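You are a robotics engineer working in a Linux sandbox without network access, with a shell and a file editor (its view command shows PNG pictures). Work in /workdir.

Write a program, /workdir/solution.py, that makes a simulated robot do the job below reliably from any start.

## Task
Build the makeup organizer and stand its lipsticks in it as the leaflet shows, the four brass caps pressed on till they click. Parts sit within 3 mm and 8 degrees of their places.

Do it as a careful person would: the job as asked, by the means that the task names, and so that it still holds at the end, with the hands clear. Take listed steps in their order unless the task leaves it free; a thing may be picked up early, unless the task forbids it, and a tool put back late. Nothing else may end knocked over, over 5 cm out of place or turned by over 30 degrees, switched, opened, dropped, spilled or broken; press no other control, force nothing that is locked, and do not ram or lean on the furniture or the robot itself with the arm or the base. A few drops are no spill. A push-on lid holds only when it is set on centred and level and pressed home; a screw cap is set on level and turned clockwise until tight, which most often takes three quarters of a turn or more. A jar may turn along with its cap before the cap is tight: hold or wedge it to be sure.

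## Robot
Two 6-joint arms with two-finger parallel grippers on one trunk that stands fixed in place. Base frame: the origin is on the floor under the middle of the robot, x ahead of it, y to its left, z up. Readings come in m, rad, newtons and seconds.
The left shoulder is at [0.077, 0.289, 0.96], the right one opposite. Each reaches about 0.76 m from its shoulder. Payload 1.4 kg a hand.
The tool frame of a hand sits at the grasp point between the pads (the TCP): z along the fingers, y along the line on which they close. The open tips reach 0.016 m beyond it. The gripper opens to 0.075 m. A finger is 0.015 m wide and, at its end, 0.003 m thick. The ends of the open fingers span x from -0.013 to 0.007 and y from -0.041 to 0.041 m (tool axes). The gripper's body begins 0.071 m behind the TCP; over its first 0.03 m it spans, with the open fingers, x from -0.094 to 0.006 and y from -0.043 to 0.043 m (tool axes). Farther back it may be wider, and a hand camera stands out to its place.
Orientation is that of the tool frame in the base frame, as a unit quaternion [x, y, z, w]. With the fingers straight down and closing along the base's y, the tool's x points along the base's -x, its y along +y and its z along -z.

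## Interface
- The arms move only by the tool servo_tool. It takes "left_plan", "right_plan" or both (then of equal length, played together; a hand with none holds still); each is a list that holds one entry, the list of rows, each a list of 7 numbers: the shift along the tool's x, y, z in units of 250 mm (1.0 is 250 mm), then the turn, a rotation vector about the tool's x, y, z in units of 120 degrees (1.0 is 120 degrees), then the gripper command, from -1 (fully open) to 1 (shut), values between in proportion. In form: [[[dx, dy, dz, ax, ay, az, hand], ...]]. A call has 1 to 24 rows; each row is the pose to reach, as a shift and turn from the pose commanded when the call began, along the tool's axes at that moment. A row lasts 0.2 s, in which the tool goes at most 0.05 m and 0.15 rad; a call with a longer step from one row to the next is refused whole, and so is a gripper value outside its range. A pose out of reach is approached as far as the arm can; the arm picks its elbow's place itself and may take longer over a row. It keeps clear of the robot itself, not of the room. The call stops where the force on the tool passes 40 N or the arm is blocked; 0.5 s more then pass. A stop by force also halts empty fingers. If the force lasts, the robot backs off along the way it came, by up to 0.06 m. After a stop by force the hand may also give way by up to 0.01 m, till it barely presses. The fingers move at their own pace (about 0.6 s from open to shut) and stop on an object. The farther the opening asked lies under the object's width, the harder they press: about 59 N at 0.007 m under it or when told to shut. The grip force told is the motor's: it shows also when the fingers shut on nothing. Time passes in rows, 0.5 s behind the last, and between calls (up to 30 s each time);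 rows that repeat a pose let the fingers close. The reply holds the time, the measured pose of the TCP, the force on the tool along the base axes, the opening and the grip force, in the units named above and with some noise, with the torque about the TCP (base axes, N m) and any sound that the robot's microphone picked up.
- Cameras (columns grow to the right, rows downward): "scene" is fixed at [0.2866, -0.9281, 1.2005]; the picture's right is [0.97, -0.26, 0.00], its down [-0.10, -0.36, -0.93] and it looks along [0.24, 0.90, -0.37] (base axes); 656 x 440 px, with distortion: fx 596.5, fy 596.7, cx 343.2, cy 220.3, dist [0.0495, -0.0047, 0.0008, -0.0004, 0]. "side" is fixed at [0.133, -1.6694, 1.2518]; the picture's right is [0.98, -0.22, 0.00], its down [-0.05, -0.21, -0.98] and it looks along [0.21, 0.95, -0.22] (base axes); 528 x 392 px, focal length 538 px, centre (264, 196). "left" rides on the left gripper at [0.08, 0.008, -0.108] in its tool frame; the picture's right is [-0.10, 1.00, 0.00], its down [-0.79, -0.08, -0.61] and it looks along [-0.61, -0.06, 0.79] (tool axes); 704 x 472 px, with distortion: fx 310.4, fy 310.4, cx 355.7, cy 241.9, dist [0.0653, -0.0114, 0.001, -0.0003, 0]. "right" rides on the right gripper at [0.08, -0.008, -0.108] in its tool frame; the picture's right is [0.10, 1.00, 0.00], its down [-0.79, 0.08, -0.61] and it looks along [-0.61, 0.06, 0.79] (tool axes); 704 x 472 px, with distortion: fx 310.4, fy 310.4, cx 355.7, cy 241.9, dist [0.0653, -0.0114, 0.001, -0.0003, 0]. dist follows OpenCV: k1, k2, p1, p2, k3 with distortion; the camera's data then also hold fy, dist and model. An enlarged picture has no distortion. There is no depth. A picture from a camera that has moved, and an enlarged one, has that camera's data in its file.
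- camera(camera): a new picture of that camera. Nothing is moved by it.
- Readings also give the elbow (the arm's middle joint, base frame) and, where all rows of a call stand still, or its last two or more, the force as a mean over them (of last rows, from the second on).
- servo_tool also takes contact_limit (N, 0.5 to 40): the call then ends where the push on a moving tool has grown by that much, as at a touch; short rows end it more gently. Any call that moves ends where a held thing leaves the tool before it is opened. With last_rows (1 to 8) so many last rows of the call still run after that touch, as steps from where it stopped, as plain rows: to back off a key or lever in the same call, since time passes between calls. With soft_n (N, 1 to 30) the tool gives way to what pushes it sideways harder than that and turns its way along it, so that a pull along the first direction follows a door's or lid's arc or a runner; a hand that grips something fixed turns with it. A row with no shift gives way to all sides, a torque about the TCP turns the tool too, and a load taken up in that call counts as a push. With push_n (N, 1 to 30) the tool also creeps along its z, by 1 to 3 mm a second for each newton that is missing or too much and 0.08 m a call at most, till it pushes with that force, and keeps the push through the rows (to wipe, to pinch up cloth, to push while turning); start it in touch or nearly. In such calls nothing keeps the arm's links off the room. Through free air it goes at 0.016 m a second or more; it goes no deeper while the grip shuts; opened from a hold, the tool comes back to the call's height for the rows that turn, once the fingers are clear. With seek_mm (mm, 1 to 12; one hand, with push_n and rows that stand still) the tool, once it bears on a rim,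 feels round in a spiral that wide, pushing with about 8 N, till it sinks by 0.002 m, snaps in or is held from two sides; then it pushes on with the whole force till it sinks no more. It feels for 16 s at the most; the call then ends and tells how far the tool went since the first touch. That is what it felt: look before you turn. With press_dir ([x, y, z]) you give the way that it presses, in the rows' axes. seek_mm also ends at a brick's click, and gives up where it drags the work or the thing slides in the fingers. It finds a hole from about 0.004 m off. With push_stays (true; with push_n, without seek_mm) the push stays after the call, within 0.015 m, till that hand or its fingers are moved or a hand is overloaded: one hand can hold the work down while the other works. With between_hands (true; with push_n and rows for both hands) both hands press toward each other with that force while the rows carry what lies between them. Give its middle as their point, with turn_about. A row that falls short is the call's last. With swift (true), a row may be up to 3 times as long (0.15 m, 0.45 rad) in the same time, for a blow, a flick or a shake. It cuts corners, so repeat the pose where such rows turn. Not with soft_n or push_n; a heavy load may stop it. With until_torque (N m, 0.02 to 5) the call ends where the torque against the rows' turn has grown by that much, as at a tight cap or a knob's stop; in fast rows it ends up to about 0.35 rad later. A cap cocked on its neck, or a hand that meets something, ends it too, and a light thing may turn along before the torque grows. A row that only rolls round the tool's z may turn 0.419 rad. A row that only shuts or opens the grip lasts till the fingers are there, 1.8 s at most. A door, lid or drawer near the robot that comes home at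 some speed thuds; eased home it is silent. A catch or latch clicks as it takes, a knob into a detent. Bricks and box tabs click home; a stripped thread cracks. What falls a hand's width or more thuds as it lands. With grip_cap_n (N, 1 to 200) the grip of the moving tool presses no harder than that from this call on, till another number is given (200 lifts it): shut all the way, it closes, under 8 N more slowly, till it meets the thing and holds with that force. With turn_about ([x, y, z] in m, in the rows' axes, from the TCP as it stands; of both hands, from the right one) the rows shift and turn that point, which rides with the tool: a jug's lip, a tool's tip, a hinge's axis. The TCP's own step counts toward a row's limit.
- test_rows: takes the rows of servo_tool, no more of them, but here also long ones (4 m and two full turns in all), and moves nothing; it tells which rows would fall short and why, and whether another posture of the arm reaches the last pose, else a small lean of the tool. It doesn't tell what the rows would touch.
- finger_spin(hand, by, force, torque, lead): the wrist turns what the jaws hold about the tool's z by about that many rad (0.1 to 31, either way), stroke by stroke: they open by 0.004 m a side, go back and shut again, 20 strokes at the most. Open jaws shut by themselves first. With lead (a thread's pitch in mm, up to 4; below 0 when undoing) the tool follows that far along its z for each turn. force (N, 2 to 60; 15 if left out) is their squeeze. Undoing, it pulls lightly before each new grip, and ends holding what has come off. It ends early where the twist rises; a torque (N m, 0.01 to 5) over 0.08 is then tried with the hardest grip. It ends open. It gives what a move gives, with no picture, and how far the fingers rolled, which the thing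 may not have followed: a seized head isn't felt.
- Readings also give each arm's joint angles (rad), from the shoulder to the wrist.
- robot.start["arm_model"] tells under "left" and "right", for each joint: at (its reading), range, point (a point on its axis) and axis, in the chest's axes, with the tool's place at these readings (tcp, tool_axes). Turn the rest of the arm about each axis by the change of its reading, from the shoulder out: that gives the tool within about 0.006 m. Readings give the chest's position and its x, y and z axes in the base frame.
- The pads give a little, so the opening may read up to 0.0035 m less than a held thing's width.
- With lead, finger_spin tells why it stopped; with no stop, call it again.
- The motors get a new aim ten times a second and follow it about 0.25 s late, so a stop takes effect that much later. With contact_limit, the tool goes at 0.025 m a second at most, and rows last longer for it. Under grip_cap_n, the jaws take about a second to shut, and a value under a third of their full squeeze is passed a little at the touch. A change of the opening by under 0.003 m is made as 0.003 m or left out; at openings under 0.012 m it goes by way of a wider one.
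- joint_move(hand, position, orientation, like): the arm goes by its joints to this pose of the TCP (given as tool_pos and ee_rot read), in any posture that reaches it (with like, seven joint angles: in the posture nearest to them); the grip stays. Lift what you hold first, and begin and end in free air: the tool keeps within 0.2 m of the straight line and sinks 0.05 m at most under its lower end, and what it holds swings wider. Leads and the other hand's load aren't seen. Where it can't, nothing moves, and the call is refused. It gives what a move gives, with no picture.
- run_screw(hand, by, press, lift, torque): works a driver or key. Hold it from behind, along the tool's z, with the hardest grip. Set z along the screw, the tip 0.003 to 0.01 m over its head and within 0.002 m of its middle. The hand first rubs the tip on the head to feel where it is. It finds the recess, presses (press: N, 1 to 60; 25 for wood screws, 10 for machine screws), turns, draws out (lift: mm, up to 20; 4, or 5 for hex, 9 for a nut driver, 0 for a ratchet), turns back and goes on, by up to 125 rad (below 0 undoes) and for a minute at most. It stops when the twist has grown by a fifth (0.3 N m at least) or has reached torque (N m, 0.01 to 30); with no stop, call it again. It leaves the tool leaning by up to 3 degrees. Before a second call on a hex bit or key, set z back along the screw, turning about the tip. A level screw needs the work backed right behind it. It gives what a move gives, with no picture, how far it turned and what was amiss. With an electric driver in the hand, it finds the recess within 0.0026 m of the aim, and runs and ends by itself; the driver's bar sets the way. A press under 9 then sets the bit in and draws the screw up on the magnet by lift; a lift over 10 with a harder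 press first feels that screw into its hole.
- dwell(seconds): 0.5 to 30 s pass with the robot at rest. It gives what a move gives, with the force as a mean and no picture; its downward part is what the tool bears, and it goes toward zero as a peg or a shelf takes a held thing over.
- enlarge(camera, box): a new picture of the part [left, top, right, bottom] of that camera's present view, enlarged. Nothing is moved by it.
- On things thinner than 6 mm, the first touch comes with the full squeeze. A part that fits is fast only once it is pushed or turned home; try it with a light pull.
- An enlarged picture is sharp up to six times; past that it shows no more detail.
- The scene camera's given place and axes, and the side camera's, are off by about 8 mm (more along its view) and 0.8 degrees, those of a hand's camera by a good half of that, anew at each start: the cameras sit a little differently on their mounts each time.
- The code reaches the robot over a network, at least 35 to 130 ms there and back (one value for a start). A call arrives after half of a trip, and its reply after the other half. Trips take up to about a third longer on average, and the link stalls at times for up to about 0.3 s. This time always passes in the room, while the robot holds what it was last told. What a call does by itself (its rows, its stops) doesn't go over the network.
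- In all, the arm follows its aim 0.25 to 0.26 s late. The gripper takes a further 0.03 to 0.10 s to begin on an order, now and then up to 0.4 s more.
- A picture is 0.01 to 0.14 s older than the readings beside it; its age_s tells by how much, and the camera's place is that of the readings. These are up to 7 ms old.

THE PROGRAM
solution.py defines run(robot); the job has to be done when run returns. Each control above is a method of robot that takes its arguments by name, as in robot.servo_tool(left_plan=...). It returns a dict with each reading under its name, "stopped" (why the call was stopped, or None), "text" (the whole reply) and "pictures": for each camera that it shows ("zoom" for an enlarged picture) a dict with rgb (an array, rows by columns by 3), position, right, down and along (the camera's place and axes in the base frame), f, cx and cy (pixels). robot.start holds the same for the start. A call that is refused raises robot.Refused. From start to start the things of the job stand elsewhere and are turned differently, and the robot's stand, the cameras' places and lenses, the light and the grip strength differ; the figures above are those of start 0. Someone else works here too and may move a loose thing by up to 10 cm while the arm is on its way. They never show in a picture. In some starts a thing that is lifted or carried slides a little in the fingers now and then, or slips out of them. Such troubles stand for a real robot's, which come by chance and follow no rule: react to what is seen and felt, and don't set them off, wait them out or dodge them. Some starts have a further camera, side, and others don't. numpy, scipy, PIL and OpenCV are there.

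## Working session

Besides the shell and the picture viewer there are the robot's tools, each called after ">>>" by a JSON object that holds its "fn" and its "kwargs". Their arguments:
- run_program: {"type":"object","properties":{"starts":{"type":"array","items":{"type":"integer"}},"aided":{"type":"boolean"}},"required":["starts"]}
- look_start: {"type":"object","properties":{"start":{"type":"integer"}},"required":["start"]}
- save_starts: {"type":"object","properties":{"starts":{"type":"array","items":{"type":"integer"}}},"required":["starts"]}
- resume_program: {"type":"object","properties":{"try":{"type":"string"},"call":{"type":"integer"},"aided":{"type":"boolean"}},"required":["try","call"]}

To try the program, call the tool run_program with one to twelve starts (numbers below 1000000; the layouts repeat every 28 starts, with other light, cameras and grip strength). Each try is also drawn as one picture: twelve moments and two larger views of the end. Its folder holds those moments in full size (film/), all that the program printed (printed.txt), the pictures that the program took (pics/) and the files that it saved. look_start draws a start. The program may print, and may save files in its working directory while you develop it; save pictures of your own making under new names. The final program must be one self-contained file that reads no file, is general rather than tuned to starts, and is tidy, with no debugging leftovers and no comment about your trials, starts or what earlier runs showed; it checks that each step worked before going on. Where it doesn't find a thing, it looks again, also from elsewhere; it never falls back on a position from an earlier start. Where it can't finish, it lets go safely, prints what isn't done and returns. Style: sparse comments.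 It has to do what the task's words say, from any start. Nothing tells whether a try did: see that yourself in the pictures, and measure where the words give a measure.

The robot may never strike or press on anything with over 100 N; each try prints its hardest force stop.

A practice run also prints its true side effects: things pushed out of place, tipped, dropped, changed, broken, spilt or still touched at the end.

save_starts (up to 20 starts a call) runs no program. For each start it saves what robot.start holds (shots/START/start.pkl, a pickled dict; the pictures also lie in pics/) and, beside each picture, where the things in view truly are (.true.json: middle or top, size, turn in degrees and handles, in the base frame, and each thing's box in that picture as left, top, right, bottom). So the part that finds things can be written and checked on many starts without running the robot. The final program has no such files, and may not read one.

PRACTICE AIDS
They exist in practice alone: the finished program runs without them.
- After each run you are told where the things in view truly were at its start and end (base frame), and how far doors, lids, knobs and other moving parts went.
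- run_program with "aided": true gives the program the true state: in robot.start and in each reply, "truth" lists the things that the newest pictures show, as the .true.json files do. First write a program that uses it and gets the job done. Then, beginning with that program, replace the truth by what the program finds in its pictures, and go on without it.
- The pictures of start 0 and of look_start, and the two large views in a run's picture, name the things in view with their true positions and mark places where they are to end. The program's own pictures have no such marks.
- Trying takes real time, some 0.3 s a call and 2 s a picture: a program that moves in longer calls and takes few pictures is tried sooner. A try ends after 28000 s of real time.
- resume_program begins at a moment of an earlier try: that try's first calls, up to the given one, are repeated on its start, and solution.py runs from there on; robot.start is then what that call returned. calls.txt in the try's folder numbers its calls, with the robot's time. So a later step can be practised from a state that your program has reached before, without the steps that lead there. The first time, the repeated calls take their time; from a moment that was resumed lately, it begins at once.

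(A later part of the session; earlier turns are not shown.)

```bash
cd /workdir; ls; wc dev/src/*.py dev/*.py; cat dev/src/a_geometry.py dev/src/b_shapes.py
```

```text
dev
pics
runs
shots
solution.py
start0
   92   379  2526 dev/src/a_geometry.py
  212  1959 12770 dev/src/b_shapes.py
  297  1983 15547 dev/src/c_vision.py
  229  1567 12610 dev/src/d_arm.py
  216  1432 12243 dev/src/e_scene.py
   37   105  2926 dev/cad.py
   44   148  2385 dev/cadfit.py
   24    87  1282 dev/calib1.py
   46   151  2755 dev/calib2.py
   50   185  3028 dev/calib3.py
   39   124  2505 dev/calib4.py
   39   228  1883 dev/core.py
   12    50   736 dev/dyn.py
   23   128  1113 dev/hook.py
   30    67  1301 dev/kin.py
   65   235  3924 dev/lib0.py
   10    34   520 dev/mont.py
   14    90   933 dev/truth.py
  161   395  9129 dev/v0.py
 1640  9347 90116 total
"""Builds the makeup organizer of the leaflet and stands the lipsticks in it.

One Kalman filter holds the errors of the arms and cameras and the poses of all things. It is fed by fitting the
things' edges to the pictures. Grasps, regrasps and paths are planned on that model, and each step is checked in it.
"""
import itertools

import cv2
import numpy as np
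from scipy.spatial import ConvexHull
from scipy.spatial.transform import Rotation

MM, DEG = 1e-3, np.pi / 180
EX, EY, EZ = np.eye(3)
I4 = np.eye(4)
TABLE = 0.74
RANDOM = np.random.default_rng(0)


class Trouble(Exception):
    """A step went wrong; it may be tried again after a fresh look."""


# ---------------------------------------------------------------- rigid motions

def unit(v):
    return v / np.maximum(np.linalg.norm(v, axis=-1, keepdims=True), 1e-12)


def skew(v):
    return (np.asarray(v, float) @ np.array([[0, 0, 0, 0, 0, -1, 0, 1, 0], [0, 0, 1, 0, 0, 0, -1, 0, 0],
                                             [0, -1, 0, 1, 0, 0, 0, 0, 0]])).reshape(np.shape(v) + (3,))


def pose(p=(0, 0, 0), R=np.eye(3)):
    T = np.zeros(np.broadcast_shapes(np.shape(p)[:-1], np.shape(R)[:-2]) + (4, 4))
    T[..., :3, :3], T[..., :3, 3], T[..., 3, 3] = R, p, 1
    return T


def turn(v):
    K, a = skew(v), np.linalg.norm(v, axis=-1)[..., None, None] + 1e-12
    return pose(R=np.eye(3) + np.sin(a) / a * K + (1 - np.cos(a)) / a ** 2 * K @ K)


def spin(angle):
    return turn(np.multiply.outer(angle, EZ))


def mm(x, y, z):
    return pose(np.array([x, y, z]) * MM)


def step(d):
    """The motion of a small twist: shift, then rotation vector."""
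    return pose(d[..., :3] + np.cross(d[..., 3:], d[..., :3]) / 2, turn(d[..., 3:])[..., :3, :3])


def twist(T):
    w = Rotation.from_matrix(T[..., :3, :3]).as_rotvec()
    return np.concatenate([T[..., :3, 3], w], -1)


def inv(T):
    R = np.swapaxes(T[..., :3, :3], -1, -2)
    return pose(-(R @ T[..., :3, 3:])[..., 0], R)


def apply(T, X):
    """Points X (m, 3) under one pose or a stack of poses."""
    return X @ np.swapaxes(T[..., :3, :3], -1, -2) + (T[..., None, :3, 3] if np.ndim(X) > 1 else T[..., :3, 3])


def adjoint(T):
    A = np.zeros((6, 6))
    A[:3, :3] = A[3:, 3:] = T[:3, :3]
    A[:3, 3:] = skew(T[:3, 3]) @ T[:3, :3]
    return A


def heading(T):
    return np.arctan2(T[..., 1, 0], T[..., 0, 0])


def wrap(angle):
    return (angle + np.pi) % (2 * np.pi) - np.pi


def thin(count, most):
    return np.unique(np.linspace(0, count - 1, min(count, most)).astype(int))


# ---------------------------------------------------------------- shapes (sizes in mm)

# Log red/green and blue/green against the table's, their spreads, and the range of log brightness.
COLOURS = {
    'table': (0, 0, .035, .035, -1.0, .5),
    'white': (.17, -.19, .045, .055, -.3, 1.5),
    'paper': (.17, -.21, .05, .07, -.1, 1.5),
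    'wood': (.37, -.51, .05, .085, -1.1, .5),
    'gold': (.31, -.82, .08, .16, -1.0, .7),
    'pink': (.48, -.07, .075, .045, -.7, .6),
    'green': (-.12, -.20, .04, .055, -1.4, .4),
    'red': (1.15, -.02, .22, .08, -1.2, .1),
    'purple': (.56, .37, .11, .11, -1.0, .2),
    'orange': (.72, -.55, .075, .10, -.9, .3),
    'dark': (.14, -.14, .06, .06, -3.0, -.4),
}
NAMES = list(COLOURS)


def segment(a, b, pitch):
    n = max(2, int(np.linalg.norm(b - a) / pitch + .6))
    return a + (np.arange(n)[:, None] + .5) / n * (b - a)


class Shape:
    """Boxes, convex hulls and turned profiles, with their edges as rows: point, tangent, two normals, id, colour."""

    def __init__(self, colour, boxes=(), lathes=(), hulls=(), lines=(), bevel=.5, pitch=2.):
        self.colour, self.bevel, self.pitch, self.rows = colour, bevel * MM, pitch * MM, []
        self.boxes = np.array(boxes, float).reshape(-1, 3, 2) * MM
        self.lathes = [(T, np.array(profile, float) * MM, tint) for T, profile, tint in lathes]
        self.corners = [np.array(list(itertools.product(*b))) for b in self.boxes] + [np.array(h) * MM for h in hulls]
        faces = [np.unique(ConvexHull(c).equations.round(6), axis=0) for c in self.corners]
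        most = max([len(f) for f in faces], default=1)
        self.planes = np.array([np.resize(f, (most, 4)) for f in faces]).reshape(-1, most, 4)
        for box in self.boxes:
            self.add_box(box)
        for T, profile, tint in self.lathes:
            self.add_circles(T, profile, tint)
        for a, b, n1, n2 in lines:
            a, b = np.array(a) * MM, np.array(b) * MM
            self.add(segment(a, b, self.pitch), unit(b - a), n1, n2, colour)
        self.edges = np.vstack(self.rows or [np.zeros((0, 14))])
        cloud = [self.edges[:, :3]]
        for c in self.corners[len(self.boxes):]:
            cloud += [c] + [segment(a, b, 4 * MM) for a, b in itertools.combinations(c, 2)]
        for T, profile, _ in self.lathes:
            ring = spin(np.arange(12) * 30 * DEG)[:, :3, 0] * profile[:, 0].max()
            cloud += [apply(T, ring + EZ * h) for h in np.arange(profile[:, 1].min(), profile[:, 1].max(), 6 * MM)]
        cloud = np.vstack(cloud)
        self.low, self.high = cloud.min(0), cloud.max(0)
        self.centre, self.radius = (self.low + self.high) / 2, np.linalg.norm(self.high - self.low) / 2
        self.hull = cloud[ConvexHull(cloud).vertices]
        cell = np.clip(self.radius / 8, 3 * MM, 9 * MM)
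        self.cloud = np.vstack([self.hull[thin(len(self.hull), 40)],
                                cloud[np.unique(np.round(cloud / cell), axis=0, return_index=True)[1]]])
        inner = RANDOM.uniform(self.low, self.high, (1200, 3))
        self.inner = inner[self.distance(inner) <= 0]
        self.bulk = np.vstack(self.corners or [self.hull])

    def add(self, P, tangent, n1, n2, colour):
        tail = [len(self.rows), NAMES.index(colour)]
        self.rows.append(np.hstack([P] + [np.broadcast_to(x, (len(P), np.shape(x)[-1])) for x in (tangent, n1, n2, tail)]))

    def add_box(self, box):
        for k, si, sj in itertools.product(range(3), (0, 1), (0, 1)):
            i, j = (k + 1) % 3, (k + 2) % 3
            ends = np.zeros((2, 3))
            ends[:, k], ends[:, i], ends[:, j] = box[k], box[i, si], box[j, sj]
            P, u, v = segment(*ends, self.pitch), np.eye(3)[i] * (2 * si - 1), np.eye(3)[j] * (2 * sj - 1)
            beside = (P[:, None] + .2 * MM * np.array([u - v, v - u, u + v]))[:, :, None]
            buried = ((beside > self.boxes[..., 0]) & (beside < self.boxes[..., 1])).all(3).any((1, 2))
            self.add(P[~buried], np.eye(3)[k], u, v, self.colour)

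    def add_circles(self, T, profile, colour):
        normals, R = unit(np.diff(profile, axis=0)[:, ::-1] * [1, -1]), T[:3, :3].T
        for k, (r, h) in enumerate(profile):
            if r > 0:
                n = 20 if r < 5 * MM else 36 if r < 15 * MM else 72
                out = spin(np.arange(n) * 2 * np.pi / n)[:, :3, 0]
                n1, n2 = (out * a + EZ * b for a, b in normals[np.clip([k - 1, k], 0, len(normals) - 1)])
                self.add(apply(T, out * r + EZ * h), np.cross(EZ, out) @ R, n1 @ R, n2 @ R, colour)

    def outline(self, eye):
        """The edges that show from the eye: point, tangent, outward normal (zero on creases), id, colour."""
        E = self.edges
        front = np.einsum('ikj,ij->ik', E[:, 6:12].reshape(-1, 2, 3), eye - E[:, :3]) > 0
        E, rim = E[front.any(1)], (front[:, :1] ^ front[:, 1:])[front.any(1)]
        both = E[:, 6:9] + E[:, 9:12]
        out = unit(np.cross(E[:, 3:6], eye - E[:, :3]))
        out *= np.sign((out * both).sum(1, keepdims=True))
        rounded = self.bevel * (np.where(rim, out, unit(both)) - both) * (E[:, 12:13] < 12 * len(self.boxes))
        rows = [np.hstack([E[:, :3] + rounded, E[:, 3:6], out * rim, E[:, 12:]])]
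        for T, profile, colour in self.lathes:
            e = apply(inv(T), eye)
            for (r0, h0), (r1, h1) in zip(profile, profile[1:]):
                c = (r0 + (e[2] - h0) * (r1 - r0) / (h1 - h0)) / np.hypot(e[0], e[1]) if h1 > h0 + MM else 1
                for a in np.arctan2(e[1], e[0]) + np.arccos(c) * np.array([1, -1]) if abs(c) < 1 else ():
                    u = np.array([np.cos(a), np.sin(a), 0])
                    A, B = apply(T, np.array([u * r0 + EZ * h0, u * r1 + EZ * h1]))
                    P = segment(A, B, 1.2 * MM)
                    tail = [*unit(B - A), *T[:3, :3] @ u, len(self.rows) + len(rows), NAMES.index(colour)]
                    rows.append(np.hstack([P, np.tile(tail, (len(P), 1))]))
        return np.vstack(rows)

    def hides(self, eye, X, grow=0.):
        """Which of the points X lie behind this shape."""
        d = X - eye
        far = 1 - (MM + 2 * grow) / np.linalg.norm(d, axis=1)
        with np.errstate(all='ignore'):
            slope = np.tensordot(d, self.planes[..., :3], (1, 2))
            t = -(self.planes[..., :3] @ eye + self.planes[..., 3] + self.bevel * .45 + .05 * MM - grow) / slope
            enter, leave = np.where(slope < 0, t, 0).max(2), np.where(slope >= 0, t, 9).min(2)
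            hit = ((enter < leave) & (enter > 0) & (enter < far[:, None])).any(1)
            for T, profile, _ in self.lathes:
                e, u = apply(inv(T), eye), d @ T[:3, :3]
                for (r0, h0), (r1, h1) in zip(profile, profile[1:]):
                    if h0 == h1:
                        t = (h0 - e[2]) / u[:, 2]
                        r = np.hypot(e[0] + t * u[:, 0], e[1] + t * u[:, 1])
                        hit |= (t > 0) & (t < far) & (r > min(r0, r1)) & (r < max(r0, r1) - .1 * MM + grow)
                        continue
                    k = (r1 - r0) / (h1 - h0)
                    r, w = r0 + (grow - .1 * MM) * np.sign(h1 - h0) + k * (e[2] - h0), k * u[:, 2]
                    a, b, c = u[:, 0] ** 2 + u[:, 1] ** 2 - w * w, u[:, :2] @ e[:2] - r * w, e[:2] @ e[:2] - r * r
                    for t in (-b + np.sqrt(b * b - a * c) * np.array([[1], [-1]])) / a:
                        h = e[2] + t * u[:, 2]
                        hit |= (t > 0) & (t < far) & (h > min(h0, h1)) & (h < max(h0, h1))
        return hit

    def outside(self, X):
        """Distance of the points from the bounding box."""
        return np.linalg.norm(np.maximum(np.maximum(self.low - X, X - self.high), 0), axis=-1)

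    def distance(self, X):
        d = (np.tensordot(X, self.planes[..., :3], (1, 2)) + self.planes[..., 3]).max(2).min(1, initial=1.)
        for T, profile, _ in self.lathes:
            P, h = apply(inv(T), X), profile[:, 1]
            radial = np.hypot(P[:, 0], P[:, 1]) - profile[:, 0].max()
            d = np.minimum(d, np.maximum(radial, abs(P[:, 2] - (h.max() + h.min()) / 2) - np.ptp(h) / 2))
        return d

    def solids(self):
        """Corner points of each convex piece."""
        ring = spin(np.arange(12) * 30 * DEG)[:, :3, 0]
        return self.corners + [apply(T, np.vstack([ring * r + EZ * h for r, h in p])) for T, p, _ in self.lathes]


def slotted(x0, x1, y, floor, top, slots):
    xs = [x0] + [x + s * half for x, half in slots for s in (-1, 1)] + [x1]
    return [(a, b, -y, y, floor, top) for a, b in zip(xs[::2], xs[1::2])]


def fence(x, y, a, b, wall_x, wall_y, z0, z1):
    return [(x - a - wall_x, x + a + wall_x, y - b - wall_y, y - b, z0, z1), (x - a - wall_x, x - a, y - b, y + b, z0, z1),
            (x - a - wall_x, x + a + wall_x, y + b, y + b + wall_y, z0, z1), (x + a, x + a + wall_x, y - b, y + b, z0, z1)]


def lipstick_shape(colour):
    return Shape(colour, lathes=[(I4, [(0, 0), (10, 0), (10, 23.5)], colour), (I4, [(10.3, 23.5), (10.3, 29)], 'gold'),
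                                 (I4, [(10, 29), (10, 75.5), (9.4, 76), (0, 76)], colour)])


def finger_shape(side):
    """A finger about its inner face, in the tool's axes. Each section gives z, back x, front x and the two thicknesses."""
    sections = [(16, 7, -9, 3, 3), (-11, 7, -27, 6.3, 4), (-34, 7, -45, 16, 7), (-52, 7, -95, 25, 12), (-71, 7, -95, 29, 12)]
    rings = [[(x, y * side, z) for x, thick in ((back, a), (front, b)) for y in (0, thick)] for z, back, front, a, b in sections]
    return Shape('dark', hulls=[a + b for a, b in zip(rings, rings[1:])], bevel=0)


def finger_edges():
    """The outline of the open fingers as the hand's camera sees it."""
    lines = [((6.05, 39.6, 11.85), (6.2, 43.4, -10), EX, (0, 1, .3)), ((6.25, 44.8, -14.7), (6.4, 55, -39.4), EX, (0, 1, .3)),
             ((-12.9, 36.8, 8), (-27.4, 36.8, -13), -EY, (-.82, 0, .57))]
    return Shape('dark', lines=[np.array(line) * [1, side, 1] for line in lines for side in (1, -1)], bevel=0)


# A part's frame is under its middle; x runs to the right as seen from the organizer's front, y to its back.
RODS = [(x, y) for y in (50, -50) for x in (122, -122)]
GROOVES = (100, 0, -100)
BASE = Shape('white', [(-135, 135, -65, 65, 2.7, 10), (-135, 135, -65, -55.4, 10, 14), (-135, 135, 55.4, 65, 10, 14),
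                       (-104, 104, 57, 63.5, 14, 37.5)] + slotted(-135, 135, 55.4, 10, 14, [(x, 4.5) for x in GROOVES[::-1]]),
             [(mm(x, y, 0), [(2.9, 14), (2.9, 78.8), (1.7, 80), (0, 80)], 'gold') for x, y in RODS])
DECK = Shape('wood', [(-135, 135, -65, 65, 0, 8)] + fence(-42, -14, 41.9, 27.4, 4.1, 4.1, 8, 30)
             + fence(0, 46, 70.7, 2.9, 4.1, 5.2, 8, 24)
             + [(x, x + 2.8, y, y + 2.2, 8, 29.3) for x in (-83.9, -2.9) for y in (-18.1, -12.1)],
             [(mm(x, y, 0), [(3.6, 8.01), (3.6, 8)], 'wood') for x, y in RODS]
             + [(mm(58, -12, 0), [(29.4, 8), (29.4, 17.6), (25.7, 17.6), (25.7, 8)], 'wood')])
WALL = Shape('wood', [(-4, 4, -55, 55, 0, 56)], pitch=1.5)
LONG = Shape('white', [(-41.5, 41.5, -1.5, 1.5, 0, 17)] + slotted(-41.5, 41.5, 1.5, 17, 34, [(-14.4, 1.8), (14.4, 1.8)]),
             bevel=.2, pitch=1.)
SHORT = Shape('white', [(-1.5, 1.5, -27, 27, 17, 34), (-1.5, 1.5, -27, -1.8, 0, 17), (-1.5, 1.5, 1.8, 27, 0, 17)],
              bevel=.2, pitch=1.)
MIRROR = Shape('pink', [(-70, 70, -2.5, 2.5, 0, 110)], pitch=1.5)
MIRROR.inner = MIRROR.inner[((abs(MIRROR.inner[:, 0]) > 64 * MM) | (MIRROR.inner[:, 2] > 104 * MM)) & (MIRROR.inner[:, 2] > 15 * MM)]
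DRAWER = Shape('pink', [(-45, 45, -46.5, 61.7, 0, 2)] + fence(0, 7.6, 42.2, 51.3, 2.8, 2.8, 2, 47),
               [(mm(0, -46.5, 23) @ turn(EX * 90 * DEG), [(3.9, 0), (3.9, 7.5), (7.8, 7.5), (7.8, 13.5), (5.8, 15.5), (0, 15.5)],
                 'gold')], bevel=1.)
CUP = Shape('green', lathes=[(I4, [(0, 0), (25, 0), (25, 75), (22, 75), (22, 4), (0, 4)], 'green')])
CAP = Shape('gold', lathes=[(I4, [(3.2, 0), (7, 0), (7, 11), (4, 14), (0, 14)], 'gold')])
WALL_RACK = Shape('wood', [(-20, 190, -35, 35, 0, 5)]
                  + slotted(-20, 190, 35, 5, 14.3, [(0, 5), (45, 5), (90, 5), (130, 2.3), (170, 2.3)]))
MIRROR_RACK = Shape('wood', [(-20, 60, -40, 40, 0, 5)] + slotted(-20, 60, 40, 5, 14.3, [(0, 2.3), (40, 3.4)]))
LEAFLET = Shape('white', [(-200, 200, 0, 3, 0, 300)], pitch=5.)
LEAFLET.colour = 'paper'
FINGERS = {side: finger_shape(side) for side in (1, -1)}
FINGER_EDGES = finger_edges()
PALM = Shape('dark', hulls=[list(itertools.product(*box)) for box in (
    ((-94, 8), (-50, 50), (-84, -69)), ((-20, 8), (-42, 42), (-69, -56)), ((-78, -10), (-34, 34), (-170, -84)), ((-10, 98), (-18, 18), (-131, -106)))], bevel=0)
PEDESTAL = Shape('dark', [(-100, 140, -400, 400, 860, 920)], pitch=10.)
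```

```bash
cd /workdir; cat dev/src/c_vision.py
```

```text
# ---------------------------------------------------------------- pictures

class View:
    """An undistorted picture, with its colours taken relative to the table's."""

    def __init__(self, picture, camera):
        self.camera, self.f, self.c = camera, picture['f'], np.array([picture['cx'], picture['cy']]) - .5
        image = picture['rgb'].astype(np.float32)
        self.h, self.w = image.shape[:2]
        self.valid = np.ones((self.h, self.w), np.uint8)
        if 'dist' in picture:
            given, plain = (np.array([[self.f, 0, self.c[0]], [0, fy, self.c[1]], [0, 0, 1]]) for fy in (picture['fy'], self.f))
            x, y = cv2.initUndistortRectifyMap(given, np.array(picture['dist'], float), None, plain, (self.w, self.h), cv2.CV_32FC1)
            image = cv2.remap(image, x, y, cv2.INTER_CUBIC, borderMode=cv2.BORDER_REPLICATE).clip(0, 255)
            self.valid &= (x > 0) & (y > 0) & (x < self.w - 1) & (y < self.h - 1)
        self.valid = cv2.erode(self.valid, np.ones((7, 7), np.uint8), borderValue=0)
        self.image, self.maps = cv2.GaussianBlur(image, (0, 0), .7), {}

    def project(self, C):
        return self.f * C[..., :2] / np.maximum(C[..., 2:], MM) + self.c

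    def at(self, chart, u):
        """The chart's values at the pixels u; zero outside the picture."""
        x, y = np.moveaxis(np.rint(u).clip(-1, 2000).astype(int), -1, 0)
        inside = (x >= 0) & (y >= 0) & (x < self.w) & (y < self.h)
        values = chart[y * inside, x * inside]
        values[~inside] = 0
        return values

    def ground(self, u, height):
        """Where the rays of the pixels u meet a level plane."""
        T = self.camera.pose()
        rays = np.c_[(u - self.c) / self.f, np.ones(len(u))] @ T[:3, :3].T
        return T[:3, 3] + rays * ((height - T[2, 3]) / np.minimum(rays[:, 2:], -.05))

    def like(self, colour):
        if 'hue' not in self.maps:
            r, g, b = cv2.split(np.log((self.image + 8) / (self.camera.table_colour + 8)).astype(np.float32))
            self.maps['hue'] = r - g, b - g, (r + g + b) / 3
        if colour not in self.maps:
            (r, b, light), (r0, b0, sr, sb, low, high) = self.maps['hue'], COLOURS[colour]
            d = ((r - r0) / sr) ** 2 + ((b - b0) / sb) ** 2 + (np.maximum(np.maximum(low - light, light - high), 0) / .08) ** 2
            self.maps[colour] = 1 / (1 + (d / 5) ** 3)
            if colour == 'paper':
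                ink = (cv2.morphologyEx(light, cv2.MORPH_BLACKHAT, np.ones((9, 9))) > .09) * (cv2.blur(self.maps[colour], (15, 15)) > .3)
                disc = cv2.getStructuringElement(cv2.MORPH_ELLIPSE, (41, 41))
                self.maps[colour] = cv2.blur(cv2.morphologyEx(ink.astype(np.float32), cv2.MORPH_CLOSE, disc), (5, 5))
        return self.maps[colour]

    def response(self, colour, blur):
        """Blurred maps of edge direction (as doubled angle) and of the way out of a colour."""
        if 'edges' not in self.maps:
            gx, gy = (cv2.Sobel(np.log(self.image + 25), cv2.CV_32F, *d) / 8 for d in ((1, 0), (0, 1)))
            xx, xy, yy = (cv2.transform(a * b, np.ones((1, 3))) for a, b in ((gx, gx), (gx, gy), (gy, gy)))
            scale = np.clip((np.sqrt(xx + yy) - .012) / .05, 0, 1) * self.valid / (xx + yy + 1e-9) / 4
            self.maps['edges'] = [(xx - yy) * scale, 2 * xy * scale]
        if (colour, blur) not in self.maps:
            way_out = [cv2.Sobel(self.like(colour), cv2.CV_32F, *d) / -8 for d in ((1, 0), (0, 1))]
            self.maps[colour, blur] = cv2.GaussianBlur(cv2.merge(self.maps['edges'] + way_out), (0, 0), blur)
        return self.maps[colour, blur]

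    def match(self, u, normal, rim, colours, sigma):
        """Offset along the normal and weight of the likeliest edge near each pixel."""
        reach = int(3 * sigma + 2)
        offsets = np.arange(-reach - 2, reach + 3)
        line = (u[:, None] + offsets[:, None] * normal[:, None]).astype(np.float32)
        along = (normal[:, None, ::-1] * [-1.5, 1.5]).astype(np.float32)
        profile = sum(cv2.remap(self.image, line + k * along, None, cv2.INTER_LINEAR, borderMode=cv2.BORDER_REPLICATE)
                      for k in (-1, 0, 1)) / 3
        slope = np.linalg.norm(profile[:, 2:] - profile[:, :-2], axis=2)
        a, b, c = slope[:, :-2], slope[:, 1:-1], slope[:, 2:]
        peak = (b > a) & (b >= c)
        offsets = offsets[2:-2] + peak * .5 * (a - c) / np.minimum(a - 2 * b + c, -1e-6)
        strength = peak * b / (np.linalg.norm(profile[:, 2:-2], axis=2) + 40)
        weight = np.clip((strength - .02) / .06, 0, 1) * (1 + np.minimum(strength, .3)) / 1.2
        for colour in set(colours[rim]):
            own = rim & (colours == colour)
            inside = cv2.remap(self.like(NAMES[colour]), line[own], None, cv2.INTER_LINEAR)
            weight[own] *= .25 + .75 * np.maximum(inside[:, :-4], inside[:, 1:-3])
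        weight *= np.exp(-.5 * (offsets / sigma) ** 2)
        best = np.arange(len(u)), weight.argmax(1)
        return offsets[best], np.minimum(weight[best], 1)

    def cover(self, items, grow):
        """Mask of the pixels that the given shapes take up."""
        mask, back = np.zeros((self.h, self.w), np.uint8), inv(self.camera.pose())
        for shape, T in items:
            for corners in shape.solids():
                C = apply(back @ T, corners)
                if C[:, 2].min() > .01:
                    cv2.fillConvexPoly(mask, cv2.convexHull(self.project(C).astype(np.int32)), 1)
        return cv2.dilate(mask, np.ones((2 * grow + 1,) * 2, np.uint8))


# ---------------------------------------------------------------- the estimate of where everything is

class Frame:
    """A pose relative to a parent frame, with six error terms in the filter."""

    def __init__(self, belief, parent=None, T=I4, sigma=0.):
        self.belief, self.parent, self.index, self.joint = belief, parent, len(belief.T), I4
        self.dims = slice(6 * self.index, 6 * self.index + 6)
        belief.T, belief.P = np.concatenate([belief.T, [T]]), np.pad(belief.P, (0, 6))
        self.blur(sigma)

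    @property
    def local(self):
        return self.belief.T[self.index]

    def pose(self):
        return (self.parent.pose() if self.parent else I4) @ self.local @ self.joint

    def jacobian(self):
        """How the error terms move this frame, as a twist in the world."""
        J = self.parent.jacobian() if self.parent else np.zeros((6, len(self.belief.P)))
        J[:, self.dims] = adjoint(self.pose() @ inv(self.joint))
        return J

    def relative(self, other):
        """Pose in another frame (None: the world) and its Jacobian, as a twist in this frame."""
        T = self.pose()
        J = self.jacobian() - (other.jacobian() if other else 0)
        return (inv(other.pose()) if other else I4) @ T, adjoint(inv(T)) @ J

    def blur(self, sigma, axes=I4):
        """Adds doubt: mm and degrees along the given axes of this frame."""
        A = adjoint(axes) * (np.broadcast_to(sigma, 6) * np.repeat([MM, DEG], 3))
        self.belief.P[self.dims, self.dims] += A @ A.T

    def put(self, parent, T, sigma, axes=I4):
        """Forgets the past: the frame is at T in the parent."""
        self.parent, self.belief.T[self.index] = parent, T
        self.belief.P[self.dims] = self.belief.P[:, self.dims] = 0
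        self.blur(sigma, axes)

    def shift(self, T):
        """Moves the frame by T in its own axes."""
        A, P = adjoint(inv(T)), self.belief.P
        P[self.dims] = A @ P[self.dims]
        P[:, self.dims] = P[:, self.dims] @ A.T
        self.belief.T[self.index] = self.local @ T

    def attach(self, parent):
        """Changes the parent and keeps what is known of the pose."""
        T, J = self.relative(parent)
        P = self.belief.P
        P[self.dims] = J @ P
        P[:, self.dims] = P @ J.T
        self.parent, self.belief.T[self.index] = parent, T

    def spread(self, other, axes=I4):
        """Standard deviations (mm, degrees) of the pose relative to another frame."""
        J = adjoint(inv(axes)) @ self.relative(other)[1]
        return np.sqrt(np.diag(J @ self.belief.P @ J.T)) / np.repeat([MM, DEG], 3)


class Belief:
    def __init__(self):
        self.T, self.P = np.zeros((0, 4, 4)), np.zeros((0, 0))

    def save(self):
        return self.T.copy(), self.P.copy()

    def restore(self, saved):
        self.T, self.P = saved[0].copy(), saved[1].copy()

    def observe(self, H, error, sigma):
        PH = self.P @ H.T
        gain = PH @ np.linalg.inv(H @ PH + np.diag(np.square(sigma)))
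        self.T = self.T @ step((gain @ error).reshape(-1, 6))
        self.P -= gain @ PH.T
        self.P = (self.P + self.P.T) / 2


class Fit:
    """Fits the edges of some bodies to a picture and updates the belief if they match."""

    def __init__(self, view, bodies, blockers):
        self.view, self.bodies, self.blockers, self.belief = view, bodies, blockers, view.camera.belief
        self.quality, self.evidence, self.count = 0., 0., 0

    def sample(self):
        view, rows = self.view, []
        eye, back = view.camera.pose()[:3, 3], inv(view.camera.pose())
        others, balls = self.blockers()
        for k, body in enumerate(self.bodies):
            T = body.pose()
            E = body.shape.outline(apply(inv(T), eye))
            C = apply(back @ T, E[:, :3])
            u = view.project(C)
            keep = (C[:, 2] > .02) & (view.at(view.valid, u) > 0) & (np.linalg.norm(np.cross(unit(C), E[:, 3:6] @ (back @ T)[:3, :3].T), axis=1) > .25)
            cell = np.round(u[keep] / 4) @ [1, 1e3] + E[keep, 9] * 1e6
            E = E[keep][np.sort(np.unique(cell, return_index=True)[1])]
            E = E[thin(len(E), 700)]
            E = E[~body.shape.hides(apply(inv(T), eye), E[:, :3])]
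            E = E[~hidden(eye, apply(T, E[:, :3]), [o for o in others if o[0] is not body], balls)]
            rows.append(np.c_[E, np.full(len(E), k)])
        E = np.vstack(rows)
        self.E, self.owner, self.colours = E, E[:, 11].astype(int), E[:, 10].astype(int)
        self.rim, self.count = E[:, 6:9].any(1), len(E)
        self.edge = np.unique(E[:, 9] + 1000 * E[:, 11], return_inverse=True)[1]

    def linearise(self):
        """Pixels and normals of the samples, and how the bodies' twists move the pixels."""
        view, E = self.view, self.E
        X, H = zip(*(body.relative(view.camera) for body in self.bodies))
        X = np.array(X)[self.owner]
        R = X[:, :3, :3]
        C = np.einsum('nij,nj->ni', R, E[:, :3]) + X[:, :3, 3]
        D = (R[:, :2] - C[:, :2, None] / C[:, 2:, None] * R[:, 2:]) * (view.f / C[:, 2:, None])
        normal = unit(np.einsum('nij,nj->ni', D, E[:, 3:6]))[:, ::-1] * [1, -1]
        normal[np.einsum('nij,nj,ni->n', D, E[:, 6:9], normal) < 0] *= -1
        full = np.zeros((len(E), 2, len(self.bodies), 6))
        full[np.arange(len(E)), :, self.owner] = np.concatenate([D, np.cross(E[:, None, :3], D)], 2)
        self.u, self.normal, self.depth = view.project(C), normal, C[:, 2]
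        return full.reshape(len(E), 2, -1), np.vstack(H)

    def search(self, reach):
        """Draws poses from the belief, keeps the best and narrows in; gives the error terms of the winner."""
        D, H = self.linearise()
        value, vector = np.linalg.eigh(H @ self.belief.P @ H.T)
        value, vector = value[value > 1e-11], vector[:, value > 1e-11]
        pick = thin(self.count, 160)
        D, u, n = D[pick] @ (vector * np.sqrt(value)), self.u[pick], self.normal[pick]
        _, pixels, axes = np.linalg.svd(np.einsum('nik,ni->nk', D, n) / np.sqrt(len(u)), full_matrices=False)
        if pixels[0] < 1.2:
            return np.zeros(len(H.T))
        axes, pixels = axes[:8] * np.minimum(1, reach / (pixels[:8, None] + 1e-9)), np.minimum(pixels[:8], reach)
        D = D @ axes.T
        signs = np.c_[n[:, 0] ** 2 - n[:, 1] ** 2, 2 * n[:, 0] * n[:, 1], n * self.rim[pick, None]].astype(np.float32)
        best, width = np.zeros((1, len(pixels))), np.full(len(pixels), 1.3)
        for blur in [b for b in (12, 6, 3) if b < pixels[0] / 2] + [1.5]:
            Z = np.vstack([best, best[np.arange(900) % len(best)] + RANDOM.normal(size=(900, len(pixels))) * width])
            at = u + np.tensordot(Z, D, (1, 2))
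            score = 0
            for colour in set(self.colours[pick]):
                own = self.colours[pick] == colour
                score = score + np.einsum('hnk,nk->h', self.view.at(self.view.response(NAMES[colour], blur), at[:, own]), signs[own])
            score = score * 2.5 * blur / len(u) - .004 * (Z ** 2).sum(1)
            best, width = Z[np.argsort(-score)[:10]], np.minimum(.7, .8 * blur / (pixels + 1e-9))
        return self.belief.P @ H.T @ (vector / np.sqrt(value)) @ (best[0] @ axes)

    def run(self, least=.45, reach=60):
        """True if the bodies were found, False if not, None if too little of them can show."""
        belief = self.belief
        start = belief.T
        self.sample()
        if self.count < 14:
            return None
        delta = self.search(reach)
        for k, sigma in enumerate((3, 2.5, 2, 1.5, 1.2, 1, 1)):
            belief.T = start @ step(delta.reshape(-1, 6))
            if k in (0, 3):
                self.sample()
                if self.count < 14:
                    belief.T = start
                    return None
            D, H = self.linearise()
            scale = self.view.f * MM / self.depth
            offset, weight = self.view.match(self.u, self.normal, self.rim, self.colours, sigma * max(1, np.median(scale) / 5))
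            # The samples of one edge share the error of the model.
            shared = np.bincount(self.edge, weight)[self.edge] / 2 * (.25 ** 2 + (.1 * scale) ** 2)
            J = np.einsum('nik,ni->nk', D, self.normal)
            JW = J.T * (weight / (shared + .5 ** 2))
            A, PH = JW @ J, belief.P @ H.T
            gain = PH @ np.linalg.inv(np.eye(len(A)) + A @ H @ PH)
            delta = gain @ (JW @ offset + A @ H @ delta)
        sums = [np.bincount(self.owner, x, len(self.bodies)) for x in (weight * (.3 + self.rim), .3 + self.rim)]
        self.quality, self.qualities, self.amounts = sums[0].sum() / sums[1].sum(), sums[0] / (sums[1] + 1e-9), sums[1]
        self.surprise = np.sqrt(delta @ np.linalg.lstsq(belief.P + 1e-14 * np.eye(len(delta)), delta, rcond=None)[0])
        self.evidence = (weight - .35).sum()
        if self.quality < least:
            belief.T = start
            return False
        belief.T = start @ step(delta.reshape(-1, 6))
        belief.P = belief.P - gain @ A @ PH.T
        belief.P = (belief.P + belief.P.T) / 2
        return True


def hidden(eye, X, others, balls):
    """Which points lie behind the other things (owner, shape, pose, margin) or the balls (centre, radius)."""
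    rays, lengths = unit(X - eye), np.linalg.norm(X - eye, axis=1)

    def passes(centres, radii):
        along = rays @ (centres - eye).T
        return (((centres - eye) ** 2).sum(1) - along ** 2 < radii ** 2) & (along > 0) & (along - radii < lengths[:, None])

    hit = passes(balls[:, :3], balls[:, 3])[:, np.linalg.norm(balls[:, :3] - eye, axis=1) > balls[:, 3]].any(1)
    near = passes(np.reshape([apply(T, s.centre) for _, s, T, _ in others], (-1, 3)), np.array([s.radius + m for _, s, _, m in others]))
    for (_, shape, T, margin), maybe in zip(others, near.T):
        maybe = maybe & ~hit
        if maybe.any():
            hit[maybe] = shape.hides(apply(inv(T), eye), apply(inv(T), X[maybe]), margin)
    return hit
```

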